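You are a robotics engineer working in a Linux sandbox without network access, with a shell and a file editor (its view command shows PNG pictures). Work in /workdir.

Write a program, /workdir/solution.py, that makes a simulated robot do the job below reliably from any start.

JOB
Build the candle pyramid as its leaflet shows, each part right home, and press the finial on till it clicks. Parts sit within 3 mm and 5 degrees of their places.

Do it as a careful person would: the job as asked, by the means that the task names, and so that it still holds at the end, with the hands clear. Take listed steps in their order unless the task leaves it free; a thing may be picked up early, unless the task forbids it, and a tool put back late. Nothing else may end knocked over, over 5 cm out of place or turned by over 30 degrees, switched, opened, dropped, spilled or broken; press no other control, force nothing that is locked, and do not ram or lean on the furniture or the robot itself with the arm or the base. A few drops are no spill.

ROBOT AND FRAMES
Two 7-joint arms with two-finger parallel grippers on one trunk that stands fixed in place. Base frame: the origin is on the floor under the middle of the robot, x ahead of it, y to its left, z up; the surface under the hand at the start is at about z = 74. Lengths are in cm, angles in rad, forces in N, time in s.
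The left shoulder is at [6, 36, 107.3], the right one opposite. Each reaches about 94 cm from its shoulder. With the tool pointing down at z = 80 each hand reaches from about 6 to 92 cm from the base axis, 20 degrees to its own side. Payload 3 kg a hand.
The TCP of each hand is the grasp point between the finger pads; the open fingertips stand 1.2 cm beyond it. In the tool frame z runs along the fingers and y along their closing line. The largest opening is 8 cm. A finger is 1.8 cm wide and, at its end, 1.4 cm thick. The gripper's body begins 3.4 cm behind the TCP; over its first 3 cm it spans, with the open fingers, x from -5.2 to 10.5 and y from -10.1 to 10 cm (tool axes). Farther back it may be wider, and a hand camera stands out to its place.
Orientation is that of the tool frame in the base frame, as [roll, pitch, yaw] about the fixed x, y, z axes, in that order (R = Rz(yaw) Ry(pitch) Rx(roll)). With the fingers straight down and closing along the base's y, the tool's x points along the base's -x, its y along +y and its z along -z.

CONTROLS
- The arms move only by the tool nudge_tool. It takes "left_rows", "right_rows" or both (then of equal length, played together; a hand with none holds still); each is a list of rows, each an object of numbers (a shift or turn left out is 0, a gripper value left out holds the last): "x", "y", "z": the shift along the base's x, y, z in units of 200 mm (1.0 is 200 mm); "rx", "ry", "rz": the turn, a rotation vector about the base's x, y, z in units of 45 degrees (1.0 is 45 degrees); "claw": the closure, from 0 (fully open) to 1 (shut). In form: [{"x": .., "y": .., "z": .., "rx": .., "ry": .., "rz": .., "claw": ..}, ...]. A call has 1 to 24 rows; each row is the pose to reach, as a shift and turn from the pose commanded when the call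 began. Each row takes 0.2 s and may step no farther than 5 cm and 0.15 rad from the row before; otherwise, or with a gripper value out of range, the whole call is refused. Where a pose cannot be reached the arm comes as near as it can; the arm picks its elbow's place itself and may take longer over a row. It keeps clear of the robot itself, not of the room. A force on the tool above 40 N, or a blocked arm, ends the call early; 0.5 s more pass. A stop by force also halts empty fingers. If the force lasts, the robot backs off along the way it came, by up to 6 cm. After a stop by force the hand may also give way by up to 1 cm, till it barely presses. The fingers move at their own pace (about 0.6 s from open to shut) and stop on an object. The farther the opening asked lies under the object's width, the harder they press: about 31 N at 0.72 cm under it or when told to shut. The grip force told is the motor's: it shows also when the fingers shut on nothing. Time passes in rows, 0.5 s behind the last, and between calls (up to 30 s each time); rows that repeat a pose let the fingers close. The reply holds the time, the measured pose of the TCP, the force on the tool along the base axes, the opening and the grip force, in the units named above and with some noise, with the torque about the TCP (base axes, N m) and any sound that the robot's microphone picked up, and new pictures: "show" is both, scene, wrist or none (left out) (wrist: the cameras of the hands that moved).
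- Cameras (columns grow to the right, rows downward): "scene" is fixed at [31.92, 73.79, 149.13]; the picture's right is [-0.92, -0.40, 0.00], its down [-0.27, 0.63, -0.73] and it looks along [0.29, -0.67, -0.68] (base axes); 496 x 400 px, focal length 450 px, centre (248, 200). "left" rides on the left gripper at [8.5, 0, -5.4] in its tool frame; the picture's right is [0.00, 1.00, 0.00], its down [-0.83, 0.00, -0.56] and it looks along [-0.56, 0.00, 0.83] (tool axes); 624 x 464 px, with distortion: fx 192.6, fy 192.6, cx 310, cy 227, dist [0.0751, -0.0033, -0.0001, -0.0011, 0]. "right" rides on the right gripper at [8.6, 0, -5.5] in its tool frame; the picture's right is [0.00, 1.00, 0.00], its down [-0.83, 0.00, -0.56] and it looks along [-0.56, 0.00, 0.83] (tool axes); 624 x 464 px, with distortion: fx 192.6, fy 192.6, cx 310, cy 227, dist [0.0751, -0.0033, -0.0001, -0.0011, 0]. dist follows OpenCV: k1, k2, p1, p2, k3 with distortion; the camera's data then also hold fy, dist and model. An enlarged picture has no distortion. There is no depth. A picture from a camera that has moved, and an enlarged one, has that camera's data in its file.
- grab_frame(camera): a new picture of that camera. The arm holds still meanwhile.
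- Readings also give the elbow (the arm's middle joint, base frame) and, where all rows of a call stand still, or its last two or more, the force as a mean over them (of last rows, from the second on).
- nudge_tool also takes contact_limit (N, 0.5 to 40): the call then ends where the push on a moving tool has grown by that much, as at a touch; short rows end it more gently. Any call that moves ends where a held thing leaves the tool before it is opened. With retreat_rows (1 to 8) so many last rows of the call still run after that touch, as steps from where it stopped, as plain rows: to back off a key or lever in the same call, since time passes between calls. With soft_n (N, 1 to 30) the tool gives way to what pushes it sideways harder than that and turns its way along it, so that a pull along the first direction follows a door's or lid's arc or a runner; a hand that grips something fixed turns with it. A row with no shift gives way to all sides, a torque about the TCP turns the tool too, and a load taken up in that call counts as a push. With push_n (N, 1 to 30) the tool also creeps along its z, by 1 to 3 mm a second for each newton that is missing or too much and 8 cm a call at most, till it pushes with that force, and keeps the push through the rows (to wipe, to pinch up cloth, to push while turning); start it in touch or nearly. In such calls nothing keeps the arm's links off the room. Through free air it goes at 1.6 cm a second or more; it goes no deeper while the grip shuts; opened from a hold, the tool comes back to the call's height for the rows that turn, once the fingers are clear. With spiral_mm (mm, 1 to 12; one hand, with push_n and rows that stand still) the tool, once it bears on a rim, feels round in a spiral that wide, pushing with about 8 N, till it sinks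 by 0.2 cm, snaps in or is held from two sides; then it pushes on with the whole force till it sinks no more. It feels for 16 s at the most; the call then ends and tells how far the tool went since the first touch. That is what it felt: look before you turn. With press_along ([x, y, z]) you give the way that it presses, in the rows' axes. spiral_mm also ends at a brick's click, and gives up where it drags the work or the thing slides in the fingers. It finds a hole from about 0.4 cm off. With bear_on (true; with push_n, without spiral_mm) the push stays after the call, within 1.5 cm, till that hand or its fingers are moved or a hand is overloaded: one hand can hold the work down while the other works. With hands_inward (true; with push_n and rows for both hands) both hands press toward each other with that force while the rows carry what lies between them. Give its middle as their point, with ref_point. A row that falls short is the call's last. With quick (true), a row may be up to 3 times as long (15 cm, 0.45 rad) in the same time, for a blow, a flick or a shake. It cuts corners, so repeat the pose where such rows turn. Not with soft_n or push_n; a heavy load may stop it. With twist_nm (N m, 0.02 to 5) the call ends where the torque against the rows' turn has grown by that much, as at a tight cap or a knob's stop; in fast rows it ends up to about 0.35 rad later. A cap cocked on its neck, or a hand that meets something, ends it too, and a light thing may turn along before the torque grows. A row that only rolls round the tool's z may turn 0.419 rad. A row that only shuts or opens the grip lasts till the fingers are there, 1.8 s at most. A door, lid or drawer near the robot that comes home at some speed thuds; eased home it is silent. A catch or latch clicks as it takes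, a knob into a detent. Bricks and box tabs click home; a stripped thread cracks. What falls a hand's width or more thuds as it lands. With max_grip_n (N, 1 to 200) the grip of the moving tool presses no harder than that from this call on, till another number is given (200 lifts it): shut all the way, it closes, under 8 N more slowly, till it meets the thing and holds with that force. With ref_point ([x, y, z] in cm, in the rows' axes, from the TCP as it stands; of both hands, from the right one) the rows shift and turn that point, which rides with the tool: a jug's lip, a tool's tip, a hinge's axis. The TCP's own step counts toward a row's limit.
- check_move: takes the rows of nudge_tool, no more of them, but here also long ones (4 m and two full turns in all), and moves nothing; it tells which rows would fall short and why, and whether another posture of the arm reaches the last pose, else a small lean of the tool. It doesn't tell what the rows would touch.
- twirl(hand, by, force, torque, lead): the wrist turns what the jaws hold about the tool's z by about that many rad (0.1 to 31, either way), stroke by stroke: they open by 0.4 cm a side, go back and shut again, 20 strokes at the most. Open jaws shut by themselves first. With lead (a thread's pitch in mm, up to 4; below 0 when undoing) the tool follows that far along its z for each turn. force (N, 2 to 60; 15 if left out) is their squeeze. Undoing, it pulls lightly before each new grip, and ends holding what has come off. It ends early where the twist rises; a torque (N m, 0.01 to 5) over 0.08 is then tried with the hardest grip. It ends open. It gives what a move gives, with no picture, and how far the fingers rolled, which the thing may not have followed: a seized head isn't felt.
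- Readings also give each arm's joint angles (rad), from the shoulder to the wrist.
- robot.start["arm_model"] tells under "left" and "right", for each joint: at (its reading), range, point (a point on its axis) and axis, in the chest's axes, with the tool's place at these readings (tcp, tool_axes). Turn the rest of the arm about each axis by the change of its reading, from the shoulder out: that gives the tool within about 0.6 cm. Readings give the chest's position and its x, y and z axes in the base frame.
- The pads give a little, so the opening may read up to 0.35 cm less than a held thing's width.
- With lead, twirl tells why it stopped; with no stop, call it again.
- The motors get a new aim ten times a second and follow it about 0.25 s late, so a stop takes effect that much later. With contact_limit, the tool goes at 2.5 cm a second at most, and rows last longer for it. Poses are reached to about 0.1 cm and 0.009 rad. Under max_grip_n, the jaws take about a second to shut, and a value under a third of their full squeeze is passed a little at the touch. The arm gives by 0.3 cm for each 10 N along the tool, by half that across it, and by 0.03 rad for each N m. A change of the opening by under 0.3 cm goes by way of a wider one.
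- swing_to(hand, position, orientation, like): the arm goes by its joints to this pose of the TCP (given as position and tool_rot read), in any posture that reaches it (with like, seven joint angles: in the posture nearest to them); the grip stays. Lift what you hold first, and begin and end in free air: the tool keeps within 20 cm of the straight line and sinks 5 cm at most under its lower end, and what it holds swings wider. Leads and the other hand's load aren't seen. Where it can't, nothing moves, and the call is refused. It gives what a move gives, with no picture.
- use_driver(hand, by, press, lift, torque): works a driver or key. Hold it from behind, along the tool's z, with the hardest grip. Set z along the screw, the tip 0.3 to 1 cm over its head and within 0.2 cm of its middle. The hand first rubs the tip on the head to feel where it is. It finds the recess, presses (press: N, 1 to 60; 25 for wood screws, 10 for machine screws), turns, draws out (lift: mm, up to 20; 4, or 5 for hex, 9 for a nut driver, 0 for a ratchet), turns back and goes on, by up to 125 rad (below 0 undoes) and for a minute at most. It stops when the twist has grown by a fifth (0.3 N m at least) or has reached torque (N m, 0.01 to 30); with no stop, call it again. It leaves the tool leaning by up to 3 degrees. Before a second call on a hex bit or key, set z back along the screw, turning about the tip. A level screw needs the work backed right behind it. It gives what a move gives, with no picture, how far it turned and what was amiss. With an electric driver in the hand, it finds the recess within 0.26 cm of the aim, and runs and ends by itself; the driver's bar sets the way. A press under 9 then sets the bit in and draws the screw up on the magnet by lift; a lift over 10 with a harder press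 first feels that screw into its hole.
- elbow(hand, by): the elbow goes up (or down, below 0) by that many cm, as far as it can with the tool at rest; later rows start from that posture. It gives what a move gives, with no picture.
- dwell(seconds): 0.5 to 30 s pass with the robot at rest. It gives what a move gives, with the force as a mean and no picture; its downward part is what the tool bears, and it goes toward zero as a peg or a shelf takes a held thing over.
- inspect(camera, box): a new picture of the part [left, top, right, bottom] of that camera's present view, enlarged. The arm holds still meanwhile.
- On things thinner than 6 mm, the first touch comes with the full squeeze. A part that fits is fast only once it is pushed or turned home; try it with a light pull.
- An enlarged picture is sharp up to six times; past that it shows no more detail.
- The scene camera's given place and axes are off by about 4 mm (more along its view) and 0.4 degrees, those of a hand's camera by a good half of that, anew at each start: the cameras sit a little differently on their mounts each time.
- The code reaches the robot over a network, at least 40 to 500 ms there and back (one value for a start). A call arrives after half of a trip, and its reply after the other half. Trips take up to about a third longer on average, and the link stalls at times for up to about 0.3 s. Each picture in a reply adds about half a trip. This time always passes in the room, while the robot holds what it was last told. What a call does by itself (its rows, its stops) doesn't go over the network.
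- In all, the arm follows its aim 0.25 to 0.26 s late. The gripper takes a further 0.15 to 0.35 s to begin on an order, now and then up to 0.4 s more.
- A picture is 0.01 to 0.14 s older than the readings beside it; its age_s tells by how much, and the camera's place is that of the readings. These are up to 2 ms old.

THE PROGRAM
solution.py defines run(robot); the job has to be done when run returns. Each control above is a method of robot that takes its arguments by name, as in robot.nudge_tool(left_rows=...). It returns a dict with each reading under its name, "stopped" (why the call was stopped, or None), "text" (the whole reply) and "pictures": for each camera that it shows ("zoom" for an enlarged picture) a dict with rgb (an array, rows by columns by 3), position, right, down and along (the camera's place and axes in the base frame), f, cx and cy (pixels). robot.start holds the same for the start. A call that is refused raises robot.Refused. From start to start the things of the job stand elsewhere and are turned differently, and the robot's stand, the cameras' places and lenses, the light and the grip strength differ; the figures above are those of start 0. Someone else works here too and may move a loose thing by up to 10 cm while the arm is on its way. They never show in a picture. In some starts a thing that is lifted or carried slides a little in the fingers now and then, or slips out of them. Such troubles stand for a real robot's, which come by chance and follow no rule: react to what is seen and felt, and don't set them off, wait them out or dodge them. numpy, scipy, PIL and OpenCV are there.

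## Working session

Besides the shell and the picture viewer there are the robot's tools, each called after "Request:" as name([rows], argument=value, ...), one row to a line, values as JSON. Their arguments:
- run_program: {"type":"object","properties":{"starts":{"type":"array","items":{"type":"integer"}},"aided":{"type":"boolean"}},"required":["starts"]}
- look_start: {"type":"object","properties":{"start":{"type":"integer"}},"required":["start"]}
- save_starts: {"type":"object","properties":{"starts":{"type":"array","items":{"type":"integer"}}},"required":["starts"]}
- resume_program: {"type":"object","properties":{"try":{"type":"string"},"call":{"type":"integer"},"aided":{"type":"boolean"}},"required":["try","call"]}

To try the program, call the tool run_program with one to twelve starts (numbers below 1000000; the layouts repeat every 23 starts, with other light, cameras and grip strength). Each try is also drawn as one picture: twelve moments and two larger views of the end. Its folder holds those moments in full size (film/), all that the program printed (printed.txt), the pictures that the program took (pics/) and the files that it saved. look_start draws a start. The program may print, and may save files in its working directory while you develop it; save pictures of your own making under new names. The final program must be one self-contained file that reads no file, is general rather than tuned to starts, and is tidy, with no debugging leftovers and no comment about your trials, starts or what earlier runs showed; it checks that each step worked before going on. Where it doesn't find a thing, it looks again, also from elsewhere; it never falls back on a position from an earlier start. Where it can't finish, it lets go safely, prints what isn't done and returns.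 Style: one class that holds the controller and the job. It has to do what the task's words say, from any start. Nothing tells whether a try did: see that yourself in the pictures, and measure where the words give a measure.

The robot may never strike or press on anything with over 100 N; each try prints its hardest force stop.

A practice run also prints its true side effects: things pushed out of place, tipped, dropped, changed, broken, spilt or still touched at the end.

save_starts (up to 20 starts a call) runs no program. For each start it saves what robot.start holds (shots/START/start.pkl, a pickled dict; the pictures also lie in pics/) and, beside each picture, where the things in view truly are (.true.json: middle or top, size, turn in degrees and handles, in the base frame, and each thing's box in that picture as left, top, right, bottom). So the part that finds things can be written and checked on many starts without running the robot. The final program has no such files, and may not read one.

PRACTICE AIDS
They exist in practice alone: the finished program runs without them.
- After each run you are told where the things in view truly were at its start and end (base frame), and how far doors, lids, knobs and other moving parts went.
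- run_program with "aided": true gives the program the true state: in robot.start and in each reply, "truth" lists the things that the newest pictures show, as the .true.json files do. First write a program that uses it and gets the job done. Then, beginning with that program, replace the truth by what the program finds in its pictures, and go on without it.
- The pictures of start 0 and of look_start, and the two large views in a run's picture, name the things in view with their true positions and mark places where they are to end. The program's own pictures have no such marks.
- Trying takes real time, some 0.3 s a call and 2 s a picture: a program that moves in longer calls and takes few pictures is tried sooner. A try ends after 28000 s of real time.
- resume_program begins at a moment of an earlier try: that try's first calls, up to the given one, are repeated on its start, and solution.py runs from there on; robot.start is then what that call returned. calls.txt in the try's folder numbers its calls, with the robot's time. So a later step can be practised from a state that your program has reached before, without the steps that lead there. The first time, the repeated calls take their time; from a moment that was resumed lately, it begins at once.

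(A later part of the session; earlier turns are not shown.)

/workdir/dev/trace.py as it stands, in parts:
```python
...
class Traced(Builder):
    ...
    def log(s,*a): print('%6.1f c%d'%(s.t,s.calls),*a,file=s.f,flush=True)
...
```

```bash
cd /workdir && sed -n '/SURVEY/,$p' runs/016_start14/log.txt | grep -v '^ *[0-9.]* c[0-9]*      [a-z]' | sed -n '36,135p' | cut -c1-230
```

```text
  66.3 c28   fit#18 vane loose OK ['0.72/0.74'] [0.7  0.72 0.75 0.67 0.83] d [ 0.11  0.17 -0.12] [-0.1 -0.2 -0. ] (67.16 -13.94 76.83 | 0.5 3.2 -91.1)
  66.3 c28   fit#19 vane loose OK ['0.79/0.81'] [0.78 0.86 0.8  0.77] d [0.1  0.16 0.01] [ 0.2 -0.6 -0. ] (49.73 -0.35 75.28 | -36.4 7.7 104.8)
  66.3 c28   fit#20 vane loose OK ['0.76/0.78'] [0.89 0.61 0.81] d [ 0.12  0.18 -0.06] [-0.  -0.4  0.1] (45.63 -28.68 75.31 | -35.1 7.3 84.1)
  66.3 c28   fit#21 vane loose OK ['0.78/0.80'] [0.84 0.81 0.67 0.87 0.8 ] d [ 0.11  0.14 -0.09] [-0.   0.1  0. ] (79.73 6.22 75.25 | -36.5 7.6 43.2)
  66.3 c28   fit#22 vane loose OK ['0.71/0.73'] [0.79 0.81 0.66 0.71 0.65] d [ 0.11  0.17 -0.09] [0.5 0.3 0.1] (74.13 -18.08 76.20 | -36.8 7.8 -83.2)
  66.3 c28   fit#23 finial loose OK ['0.53/0.62'] [0.59 0.68 0.32] d [ 0.09  0.14 -0.22] [-0.1  1.5 -0.2] (50.67 -16.78 74.96 | -2.2 -8.3 0.7)
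  66.3 c28 stock#24 missing []
  66.3 c28     cal (0.17 0.11 0.25 | -0.0 0.0 0.0) [0. 0. 0.] [ 0.03 -0.08  0.05]
  66.3 c28     cal (0.02 0.10 -0.01 | 0.0 0.2 0.1) [-0.   -0.11  0.05] [-0.01  0.01 -0.01]
  66.3 c28 FETCH turntable left cost 0.0 seat 0  grip (-0.00 0.00 13.90 | 180.0 0.0 180.0) goal (66.04 4.91 76.43 | -0.0 0.0 -135.0) cpu 27
  75.0 c29    travel left (63.63 36.18 95.93 | 179.8 0.3 -161.4) [-0.3  0.2  0.3  2.1 -0.1  0.8  0.4] planned [ 0.   0.2 -0.   2.1 -0.   0.8  0.3]
  75.0 c30   fit#25 turntable loose OK ['0.65/0.67'] [0.67] d [ 0.    0.01 -0.08] [-0.1  0.1 -0.4] (63.65 36.23 74.90 | -0.0 -0.1 -176.8)
  78.9 c33   fit#26 turntable loose OK ['0.66/0.67'] [0.67] d [ 0.   -0.    0.01] [-0.   0.1  0.2] (63.65 36.23 74.91 | -0.0 -0.2 -176.6)
  84.6 c36    cmd l 2 {} (63.71 36.22 88.79 | -179.9 -0.3 -161.6) F [0.1, -0.2, 0.7] w 1.12
  86.5 c38   fit#27 turntable held OK ['0.64/0.67'] [0.67] d [0.   0.04 0.02] [ 0.2 -0.1 -0. ] (63.59 36.25 78.35 | -0.1 -0.1 -176.6)
  86.5 c38 SEAT turntable left cost 0.0 seat 0  grip (-0.03 -0.02 13.85 | -179.8 -0.2 15.0) goal (66.04 4.91 76.43 | -0.0 -0.0 180.0) cpu 27
  92.2 c39    travel left (66.00 4.90 96.57 | 180.0 -0.2 -165.4) [ 0.1  0.5  0.5  1.7 -0.3  1.   0.9] planned [ 0.4  0.5  0.1  1.7 -0.   1.   0.7]
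  94.4 c40    travel right (61.48 -18.64 94.48 | -179.6 50.7 -60.8) [-0.2  0.5  0.3  1.8  0.7  1.3 -2.3] planned [ 0.   0.5  0.   1.8  0.8  1.4 -2.4]
  94.4 c40    post right True [  0. -32.  12.] [-0.2  0.5  0.3  1.8  0.7  1.3 -2.3]
  94.4 c42   fit#28 turntable held OK ['0.65/0.68'] [0.7  0.66] d [-0.    0.   -0.01] [ 0.1  0.  -0. ] (65.94 4.95 82.75 | -0.2 0.0 179.5)
  94.4 c44   fit#29 base loose OK ['0.57/0.65'] [0.68 0.59] d [-0.03  0.03 -0.01] [0.  0.1 0.1] (66.01 4.94 74.04 | 0.1 -0.0 90.0)
  97.2 c45    bring () rest [ 0.04  0.   -0.04] 0.1 deg
  99.1 c46    bring () rest [ 0.08 -0.07 -0.05] 0.1 deg
  99.1 c48   fit#30 base loose OK ['0.61/0.74'] [0.72 0.75] d [ 0.02 -0.01  0.04] [ 0. -0. -0.] (66.03 4.93 74.08 | 0.1 -0.0 90.0)
  99.1 c48   fit#31 turntable held OK ['0.65/0.66'] [0.68 0.65] d [-0.02  0.    0.04] [ 0.1 -0.1  0.5] (66.08 4.88 79.81 | -0.2 0.1 -180.0)
 101.0 c49    bring () rest [ 0.01 -0.06 -0.03] 0.2 deg
 107.8 c51    cmd l 1 {'contact_limit': 5} (66.14 4.95 90.30 | -179.9 -0.2 -165.4) F [0.9, 0.4, -0.2] w 1.12 TOUCH 1 (
 107.8 c51    bring (0.14, inf) rest [0.04 0.03 0.31] 0.2 deg
 112.3 c55   fit#32 base loose OK ['0.65/0.73'] [0.75 0.69] d [-0.01  0.01 -0.03] [ 0.  0. -0.] (66.03 4.93 74.05 | 0.1 -0.0 90.0)
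 112.3 c55   fit#33 turntable loose OK ['0.70/0.71'] [0.74 0.69] d [-0.03  0.03  0.02] [-0.   0.  -0.4] (66.00 4.96 76.46 | -0.0 -0.1 179.7)
 112.3 c55   NOTE turntable 0 off [-0.03  0.03  0.02] 0.0 deg
 112.3 c55 FETCH acorn left cost 3.7 seat 0  grip (-0.46 0.00 3.09 | 180.0 38.0 180.0) goal (68.05 8.38 77.20 | -0.1 -0.1 -165.3) cpu 30
 126.2 c58    travel left (49.09 15.98 85.33 | 179.4 37.4 -72.5) [ 0.1  0.5  0.5  2.1 -0.6  1.3 -3.4] planned [ 0.5  0.4  0.1  2.1 -0.4  1.2 -3.5]
 126.2 c59   fit#34 acorn loose OK ['0.59/0.67'] [0.67] d [-0.   -0.01  0.  ] [ 0.5 -0.5  2.8] (48.90 16.38 74.09 | -0.2 -0.0 -9.2)
 130.6 c62   fit#35 acorn loose OK ['0.53/0.63'] [0.63] d [0.02 0.04 0.  ] [ 1.7  0.7 -3. ] (48.93 16.41 74.09 | 1.4 0.9 -12.2)
 136.5 c65    cmd l 2 {} (49.08 15.84 77.14 | 179.7 39.7 -72.3) F [-0.3, -0.6, -0.5] w 2.69
 138.4 c67   fit#36 acorn held OK ['0.46/0.68'] [0.68] d [ 0.01  0.01 -0.03] [-0.  -0.3 -0. ] (48.82 16.42 77.59 | 0.0 -1.6 107.9)
 138.4 c67 SEAT acorn left cost 1.2 seat 0  grip (-0.52 -0.00 3.10 | 179.7 38.1 179.8) goal (68.05 8.38 77.20 | -0.1 -0.0 -150.3) cpu 30
 143.9 c68    travel left (68.49 8.61 98.99 | 179.9 38.5 29.4) [ 0.1  0.9  0.4  1.   0.2  1.7 -2.3] planned [ 0.2  0.9  0.1  1.   0.4  1.8 -2.3]
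 146.3 c69    travel right (76.99 -13.29 95.79 | 179.7 64.6 -67.6) [-0.1  1.1  0.4  0.9  0.7  1.6 -2. ] planned [-0.   1.1  0.2  0.9  0.9  1.6 -2. ]
 146.3 c69    post right True [ 12. -30.  12.] [-0.1  1.1  0.4  0.9  0.7  1.6 -2. ]
 146.3 c71   fit#37 acorn held OK ['0.49/0.66'] [0.64 0.69] d [ 0.01 -0.03  0.04] [ 0.8 -1.1  0.1] (68.06 8.27 95.96 | -0.3 1.0 -150.4)
 146.3 c73   fit#38 turntable seated OK ['0.67/0.69'] [0.72 0.66] d [-0.01 -0.03  0.05] [-0.  -0.1  0.3] (66.02 4.91 76.48 | -0.0 -0.0 180.0)
 149.1 c74    bring () rest [0.07 0.02 0.01] 1.0 deg
 157.4 c76    bring () rest [-0.03 -0.02  0.01] 1.0 deg
 157.4 c78   fit#39 turntable seated OK ['0.55/0.59'] [0.44 0.72] d [-0.04  0.03 -0.02] [ 0.1  0.2 -0. ] (65.98 4.94 76.47 | -0.1 -0.2 180.0)
 157.4 c78   fit#40 acorn held OK ['0.42/0.57', '0.42/0.56'] [0.42 0.73] d [-0.02  0.01 -0.05] [ 0.2 -0.  -0.1] (67.97 8.36 78.93 | -0.4 1.1 -150.4)
 159.7 c79    bring () rest [0.06 0.05 0.04] 0.2 deg
 163.1 c80    bring (0.14, inf) rest [ 0.03 -0.01  0.23] 0.2 deg
 168.0 c84   fit#41 turntable seated OK ['0.62/0.66'] [0.64 0.69] d [ 0.01 -0.07  0.  ] [0.  0.  0.3] (65.98 4.87 76.47 | -0.1 -0.2 -179.8)
 168.0 c84   fit#42 acorn loose OK ['0.47/0.54'] [0.51 0.57] d [0.02 0.02 0.05] [-0.1 -0.1 -2.4] (68.00 8.36 77.28 | -0.1 -0.1 -152.7)
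 168.0 c84   NOTE acorn 0 off [0.02 0.02 0.05] 0.1 deg
 168.0 c84 FETCH toadstool right cost 1.4 seat 0  grip (-0.46 0.00 3.84 | 180.0 38.0 180.0) goal (68.00 1.41 77.22 | 0.1 -0.2 120.2) cpu 34
 178.0 c86    travel left (45.95 41.98 106.04 | 179.8 -0.2 -180.0) [-0.2 -0.4  0.   2.5  0.   1.  -0.2] planned [-0.1 -0.4 -0.   2.5 -0.   1.  -0.1]
 183.7 c87    travel right (48.99 27.62 85.97 | -178.5 38.1 -173.9) [ 1.4  0.9 -0.4  1.5 -0.5  0.5  1.5] planned [ 1.1  0.8 -0.1  1.5 -0.9  0.6  1.6]
 183.7 c87    travel right (48.99 27.62 85.97 | -178.5 38.1 -173.9) [ 1.4  0.9 -0.4  1.5 -0.5  0.5  1.5] planned [ 1.1  0.8 -0.1  1.5 -0.9  0.6  1.6]
 183.7 c88   fit#43 toadstool loose OK ['0.56/0.66'] [0.66] d [-0.07  0.02 -0.02] [1.3 0.  0.4] (49.39 27.58 74.96 | 0.1 0.0 -9.0)
 187.9 c91   fit#44 toadstool loose OK ['0.57/0.69'] [0.69] d [-0.01 -0.02 -0.02] [-0.   0.3 -3.2] (49.38 27.55 74.94 | 0.0 0.3 -12.2)
 194.2 c94    cmd r 2 {} (49.00 27.58 78.79 | -179.9 37.9 -177.3) F [-0.3, 0.9, 0.4] w 2.67
 196.1 c96   fit#45 toadstool held OK ['0.57/0.72'] [0.72] d [ 0.   -0.01  0.02] [ 0.  -0.3 -0. ] (49.41 27.53 78.43 | -0.0 -0.1 2.7)
 196.1 c96 SEAT toadstool right cost 1.2 seat 0  grip (-0.38 0.02 3.83 | -180.0 37.7 -180.0) goal (68.00 1.41 77.22 | 0.1 -0.3 135.2) cpu 35
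 203.7 c98    travel right (68.28 1.22 99.82 | 179.5 37.9 -45.4) [ 0.1  0.9  0.5  1.   0.3  1.5 -1.9] planned [ 0.3  0.9  0.1  1.   0.5  1.6 -2. ]
 209.0 c99    travel left (77.00 23.07 95.84 | -179.9 64.5 67.5) [-0.2  1.1  0.3  0.9  0.7  1.7 -2.1] planned [-0.2  1.1  0.2  0.8  0.8  1.8 -2.1]
 209.0 c99    post left True [12. 30. 12.] [-0.2  1.1  0.3  0.9  0.7  1.7 -2.1]
 209.0 c101   fit#46 toadstool held OK ['0.63/0.71'] [0.69 0.73] d [ 0.04 -0.03  0.01] [ 0.4  0.4 -0. ] (68.03 1.44 95.94 | 0.4 -0.6 135.3)
 209.0 c103   fit#47 turntable seated OK ['0.71/0.73'] [0.66 0.82] d [ 0.03 -0.01 -0.01] [-0.2 -0.2  0. ] (66.01 4.86 76.46 | 0.0 -0.0 -179.7)
 211.9 c104    bring () rest [0.01 0.03 0.  ] 0.7 deg
 220.3 c106    bring () rest [-0.1  -0.08  0.02] 0.8 deg
 220.3 c108   fit#48 turntable seated OK ['0.74/0.78'] [0.77 0.79] d [ 0.03  0.01 -0.  ] [ 0.  0. -0.] (66.04 4.87 76.46 | -0.0 -0.1 -179.8)
 220.3 c108   fit#49 toadstool held OK ['0.62/0.74'] [0.68 0.8 ] d [0.03 0.   0.01] [-0.5 -0.4 -0. ] (67.96 1.33 78.98 | 0.5 -0.1 135.3)
 222.3 c109    bring () rest [0.02 0.01 0.02] 0.5 deg
 226.0 c110    cmd r 13 {'contact_limit': 5} (68.32 1.20 81.02 | 179.5 37.7 -45.0) F [0.5, 0.1, -0.5] w 2.67 TOUCH 13 
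 226.0 c110    bring (0.14, inf) rest [0.06 0.02 0.29] 0.5 deg
 230.6 c114   fit#50 turntable seated OK ['0.78/0.82'] [0.81 0.84] d [-0.01  0.05 -0.  ] [-0.1  0.   0.7] (66.03 4.91 76.46 | 0.1 -0.1 -179.0)
 230.6 c114   fit#51 toadstool loose OK ['0.52/0.65'] [0.63 0.68] d [-0.01 -0.01  0.05] [ 0.  -0.2  0.1] (68.07 1.48 77.27 | -0.1 0.1 135.3)
 230.6 c114   NOTE toadstool 0 off [-0.01 -0.01  0.05] 0.2 deg
 230.6 c114 FETCH fir tree left cost 5.4 seat 0  grip (0.61 0.00 3.31 | 180.0 -55.0 180.0) goal (62.03 4.85 77.23 | 0.0 -0.1 -164.0) cpu 38
 238.3 c115    travel left (55.19 49.02 92.25 | 178.6 -55.0 116.1) [ 0.4  0.4 -0.4  2.1 -0.7  1.3 -0.7] planned [ 0.   0.4 -0.   2.1 -0.9  1.3 -0.6]
 238.3 c116   fit#52 fir tree loose OK ['0.59/0.62'] [0.62] d [-0.   -0.05  0.  ] [-0.2  0.8 -0. ] (54.93 49.69 74.10 | -0.1 -0.1 -4.9)
 245.2 c119   fit#53 fir tree loose OK ['0.58/0.62'] [0.62] d [ 0.    0.02 -0.01] [-0.  0.  0.] (54.93 49.71 74.10 | -0.1 -0.1 -4.9)
 251.2 c122    cmd l 2 {} (55.16 49.20 77.41 | 179.7 -55.3 115.3) F [-0.1, 0.1, 1.0] w 0.01
 252.9 c123 TROUBLE RuntimeError('the fingers did not get a good hold of the fir tree')
 258.1 c125 SURVEY
 261.8 c126    travel left (51.27 19.53 107.07 | -179.9 -0.0 128.4) [ 0.5 -0.2 -0.1  2.3 -0.   1.  -0.5] planned [ 0.3 -0.2  0.   2.3  0.   1.  -0.6]
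 264.9 c128    travel left (77.26 17.62 106.97 | -179.9 0.1 128.4) [ 0.4  0.6 -0.2  1.1  0.1  1.4 -0.7] planned [ 0.2  0.6  0.   1.1 -0.   1.4 -0.6]
 268.8 c130    travel left (75.43 45.52 107.08 | -179.9 0.2 128.4) [ 0.1  0.5 -0.3  1.4  0.2  1.3 -1.1] planned [-0.1  0.5 -0.   1.4  0.   1.3 -1. ]
 272.3 c132    travel left (51.35 49.67 107.04 | 179.8 -0.5 128.7) [ 0.1 -0.2 -0.4  2.3 -0.1  1.  -1.1] planned [-0.2 -0.2 -0.1  2.3 -0.   1.  -1.2]
 276.7 c134    travel right (51.19 -12.45 107.05 | -179.5 0.2 -128.6) [ 0.3 -0.1  0.2  2.2  0.   1.  -0.4] planned [ 0.5 -0.1  0.   2.2 -0.   1.  -0.4]
 279.6 c136    travel right (77.34 -10.43 107.05 | 179.7 -0.3 -128.3) [ 0.3  0.8  0.2  0.9 -0.1  1.5 -0.5] planned [ 0.3  0.8  0.   0.9 -0.   1.5 -0.6]
 282.8 c138    travel right (75.26 -38.40 107.07 | -179.8 0.1 -128.2) [-0.1  0.5  0.1  1.4 -0.   1.2 -0.9] planned [-0.   0.5 -0.   1.4  0.   1.2 -0.9]
 285.5 c140    travel right (51.33 -42.38 106.94 | 179.9 0.5 -128.7) [-0.2 -0.3  0.   2.4  0.   1.  -1. ] planned [-0.1 -0.3 -0.1  2.4 -0.   1.  -1. ]
 285.5 c141   fit#54 base loose OK ['0.65/0.69'] [0.71 0.71 0.7  0.69 0.61] d [ 0.01 -0.02 -0.03] [ 0. -0. -0.] (66.04 4.92 74.02 | 0.1 -0.0 89.9)
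 285.5 c141   fit#55 candle tray loose OK ['0.75/0.80'] [0.84 0.92 0.76 0.72 0.83] d [ 0.02 -0.01 -0.02] [0.1 0.  0.1] (64.05 32.42 73.98 | -0.0 0.2 0.0)
 285.5 c141   fit#56 vane tray loose OK ['0.71/0.79'] [0.71 0.74 0.84 0.91 0.74] d [ 0.01  0.   -0.04] [ 0.  0. -0.] (64.35 -23.85 73.97 | 0.0 0.0 -1.2)
 285.5 c141   fit#57 leaflet loose OK ['0.38/0.50'] [0.43 0.66 0.37 0.55 0.75] d [ 0.04 -0.01 -0.03] [-0.1 -0.1 -0. ] (107.06 -32.85 73.94 | 0.1 -2.0 163.0)
 285.5 c141   fit#58 turntable seated OK ['0.67/0.69'] [0.69 0.67 0.71 0.64 0.73] d [-0.02  0.03  0.  ] [ 0.  -0.2 -0.4] (66.02 4.93 76.43 | 0.0 0.1 -179.5)
 285.5 c141   fit#59 fir tree loose FAILED ['0.00/0.02', '0.00/0.08', '0.00/0.03'] [0.02] d [0. 0. 0.] [0. 0. 0.] (54.93 49.71 74.10 | -0.1 -0.1 -4.9)
 285.5 c141   fit#60 toadstool seated OK ['0.41/0.55'] [0.51 0.58 0.48 0.53 0.66] d [-0.02 -0.    0.05] [-0.1  0.1  0.1] (68.03 1.48 77.25 | 0.1 0.0 135.0)
 285.5 c141   fit#61 acorn seated OK ['0.57/0.61'] [0.63 0.58 0.68 0.64 0.43] d [0.02 0.01 0.03] [-0.1 -0.2 -0. ] (68.01 8.43 77.23 | 0.2 0.2 -152.5)
 285.5 c141   fit#62 candle loose OK ['0.60/0.76'] [0.7  0.81] d [-0.19  0.18 -0.  ] [2. 2. 0.] (75.84 41.01 75.41 | 1.2 2.4 -0.6)
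```

View /workdir/runs/016_start14/film.png

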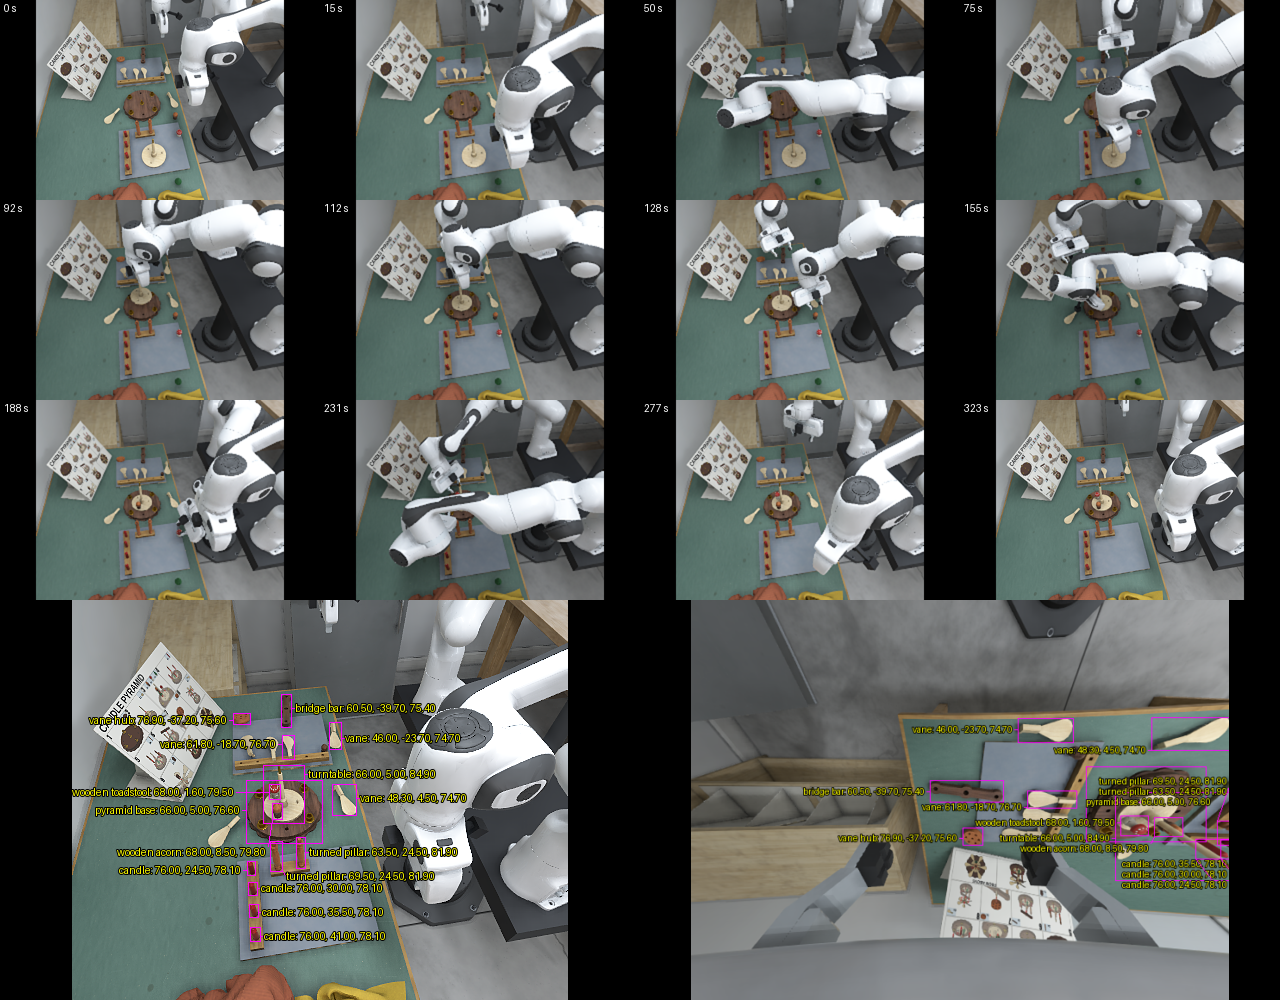

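```bash
cd /workdir && cat > dev/lg.sh <<'E'
#!/bin/bash
# lg.sh RUN_START from_t to_t : log without survey listings
d=$(ls -d /workdir/runs/${1%_*}_start${1#*_}); awk -v a=$2 -v b=$3 '$1>=a && $1<=b' $d/log.txt | grep -v '^ *[0-9.]* c[0-9]*      [a-z]' | cut -c1-${4:-210}
E
chmod +x dev/lg.sh; dev/lg.sh 016_14 286 297 330; echo; dev/lg.sh 016_1 160 235 300| grep -v 'loose OK' | head -30; dev/lg.sh 016_1 59 80 | grep -A5 FETCH
```

```text
 294.7 c143 SURVEY

 162.3 c82    travel right (77.24 -10.49 106.83 | -180.0 0.2 -128.4) [ 0.2  0.8  0.3  1.  -0.2  1.4 -0.5] planned [ 0.3  0.8  0.   1.  -0.   1.4 -0.6]
 165.8 c84    travel right (75.42 -38.29 107.05 | 179.9 -0.2 -128.4) [-0.2  0.5  0.3  1.4 -0.1  1.3 -0.9] planned [-0.   0.5 -0.   1.4  0.   1.3 -0.9]
 168.4 c86    travel right (51.36 -42.26 106.86 | 180.0 0.1 -128.4) [-0.3 -0.3  0.2  2.4  0.1  1.  -1.1] planned [-0.1 -0.3 -0.1  2.4 -0.   1.  -1. ]
 168.4 c87   fit#40 turntable seated OK ['0.57/0.58'] [0.62 0.63 0.56 0.55 0.55] d [-0.01  0.01  0.05] [-0.2 -0.1  0.3] (67.13 9.60 76.32 | 0.2 -0.1 -136.2)
 168.4 c87 stock#58 missing ['acorn']
 168.4 c87     cal (-0.06 -0.05 -0.27 | -0.1 0.2 -0.1) [0. 0. 0.] [-0.03  0.12  0.07]
 168.4 c87     cal (0.02 0.01 -0.25 | -0.3 -0.1 0.2) [0.04 0.01 0.01] [-0.03  0.01  0.02]
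 168.4 c87 FETCH toadstool left cost 1.5 seat 0  grip (-0.22 0.00 3.53 | 180.0 38.0 180.0) goal (70.99 8.48 77.04 | 0.0 -0.0 -151.2) cpu 35
 177.8 c88    travel left (49.45 17.25 84.60 | -179.8 37.7 28.5) [-0.6  0.6  0.8  2.1  0.   1.1 -2.4] planned [ 0.2  0.4  0.1  2.1  0.5  1.2 -2.7]
 187.0 c95    cmd l 2 {} (49.84 17.39 77.43 | 179.6 38.5 26.8) F [0.4, 0.4, 0.9] w 2.69
 188.9 c97   fit#61 toadstool held OK ['0.62/0.74'] [0.74] d [0.08 0.01 0.04] [ 0.1 -0.2  0. ] (49.64 17.21 77.48 | 0.3 -0.3 -152.8)
 188.9 c97 SEAT toadstool left cost 1.3 seat 0  grip (-0.12 -0.03 3.48 | 180.0 38.2 180.0) goal (70.99 8.48 77.04 | 0.0 -0.0 -151.2) cpu 35
 194.2 c98    cmd l 20 {} (70.87 9.54 99.07 | 179.7 38.4 28.2) F [1.4, -0.6, -0.4] w 2.69 left hand out of reach, approached as far as the arm can: row 20 (row 20: the arm is stretched; short by 0.9 cm and 0.0 rad)
 194.2 c98    travel left (70.87 9.54 99.07 | 179.7 38.4 28.2) [ 0.1  1.2  0.7  0.4 -0.1  2.  -2.2] planned [ 0.2  1.1  0.1  0.5  0.4  2.  -2.3]
 198.4 c99    travel right (66.46 -15.15 93.21 | 179.7 50.4 -61.6) [-0.3  0.7  0.5  1.6  0.5  1.3 -2.2] planned [ 0.   0.6  0.1  1.6  0.8  1.4 -2.3]
 198.4 c99    post right True [  0. -32.  11.] [-0.3  0.7  0.5  1.6  0.5  1.3 -2.2]
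 198.4 c101   fit#62 toadstool held OK ['0.58/0.69'] [0.74 0.36] d [0. 0. 0.] [ 0.1 -0.1 -0.1] (70.81 9.44 95.58 | 0.2 0.0 -151.6)
 198.4 c103   fit#63 turntable seated OK ['0.58/0.60'] [0.69 0.51] d [0.03 0.08 0.05] [-0.1  0.1 -0.2] (67.17 9.67 76.32 | 0.0 -0.2 -136.4)
 200.8 c104    cmd l 2 {'contact_limit': 5} (70.80 9.09 99.01 | 179.6 38.4 28.2) F [-0.3, -0.2, -0.1] w 2.68 left hand out of reach, approached as far as the arm can: row 2 (row 2: the arm is stretched; short by 0.6 cm and 0.0 rad)
 200.8 c104    bring () rest [-0.29  0.45 -0.05] 0.2 deg
 209.0 c106    bring () rest [-0.08  0.08  0.02] 0.4 deg
 209.0 c108   fit#64 turntable seated OK ['0.61/0.67'] [0.66 0.67] d [ 0.    0.04 -0.01] [ 0.3 -0.   0.1] (67.17 9.71 76.32 | -0.2 0.1 -136.3)
 209.0 c108   fit#65 toadstool held OK ['0.48/0.60'] [0.53 0.7 ] d [ 0.01  0.02 -0.02] [-0.2 -0.   0. ] (70.94 8.64 78.81 | 0.1 -0.0 -151.3)
 210.7 c109    bring () rest [-0.   -0.05 -0.04] 0.3 deg
 214.1 c110    cmd l 13 {'contact_limit': 5} (71.09 8.72 80.56 | 180.0 38.3 28.7) F [0.4, 0.1, 1.1] w 2.68 TOUCH 13 
 214.1 c110    bring (0.14, inf) rest [0.   0.07 0.29] 0.3 deg
 218.2 c114   fit#66 turntable seated OK ['0.61/0.65'] [0.69 0.6 ] d [-0.02 -0.01  0.01] [-0.   0.1  0.2] (67.15 9.70 76.32 | -0.2 -0.0 -136.1)
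 218.2 c114   NOTE toadstool 0 off [0.01 0.04 0.05] 0.6 deg
 218.2 c114 FETCH fir tree left cost 4.5 seat 0  grip (-0.37 0.00 3.53 | 180.0 30.0 180.0) goal (64.27 6.93 77.09 | 0.2 0.0 43.9) cpu 39
 222.8 c115    cmd l 24 {} (71.08 8.55 97.12 | 179.8 38.0 28.6) F [-0.2, -0.2, -0.8] w 4.21 left hand out of reach, approached as far as the arm can: row 4 (row 4: the arm is stretched; short by 2.3 cm and 0.0 rad)
```

View /workdir/runs/016_start1/film.png

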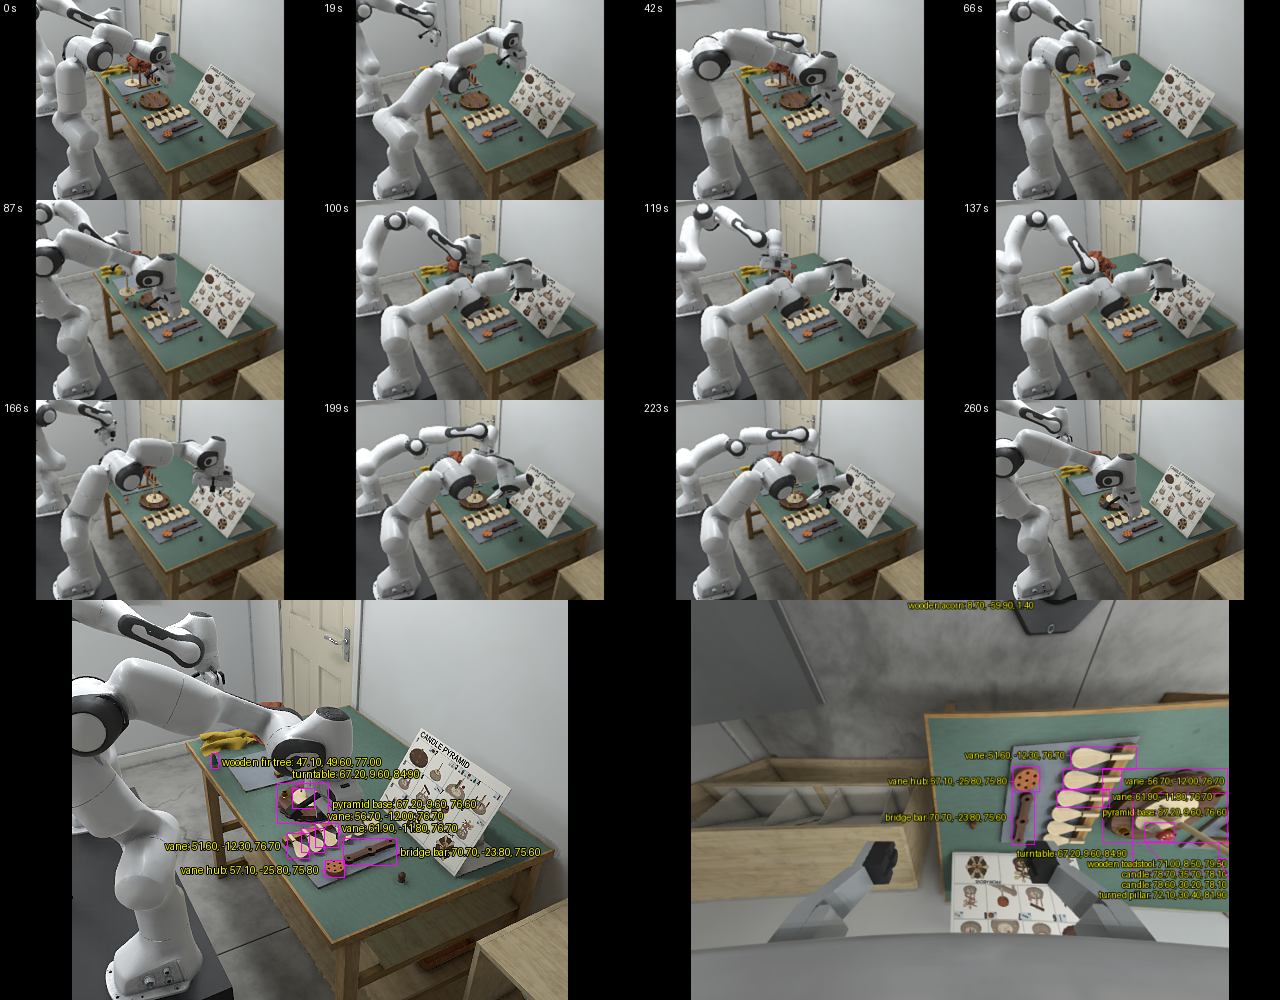

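```bash
cd /workdir && ls && wc -l src/*.py dev/*.py
```

```text
dev
pics
runs
shots
solution.py
src
start0
     9 src/00_head.py
   256 src/10_geometry.py
   120 src/20_parts.py
    31 src/25_maps.py
   132 src/30_edges.py
   292 src/40_search.py
   129 src/50_arms.py
   182 src/60_plans.py
   200 src/80_builder.py
   155 src/82_survey.py
    95 src/84_moves.py
   171 src/86_job.py
    67 dev/base.py
    13 dev/cal0.py
    74 dev/exp_assembly.py
    19 dev/load.py
    55 dev/mfit.py
    43 dev/mock.py
    12 dev/mock0.py
    11 dev/mosaic.py
    12 dev/old.py
    16 dev/ortho.py
    29 dev/rp.py
     6 dev/sv.py
    32 dev/t_search.py
    32 dev/t_stock.py
    14 dev/t_take.py
    19 dev/tail_noise.py
    32 dev/tail_survey.py
    11 dev/tile.py
    64 dev/trace.py
     7 dev/u.py
  2340 total
```

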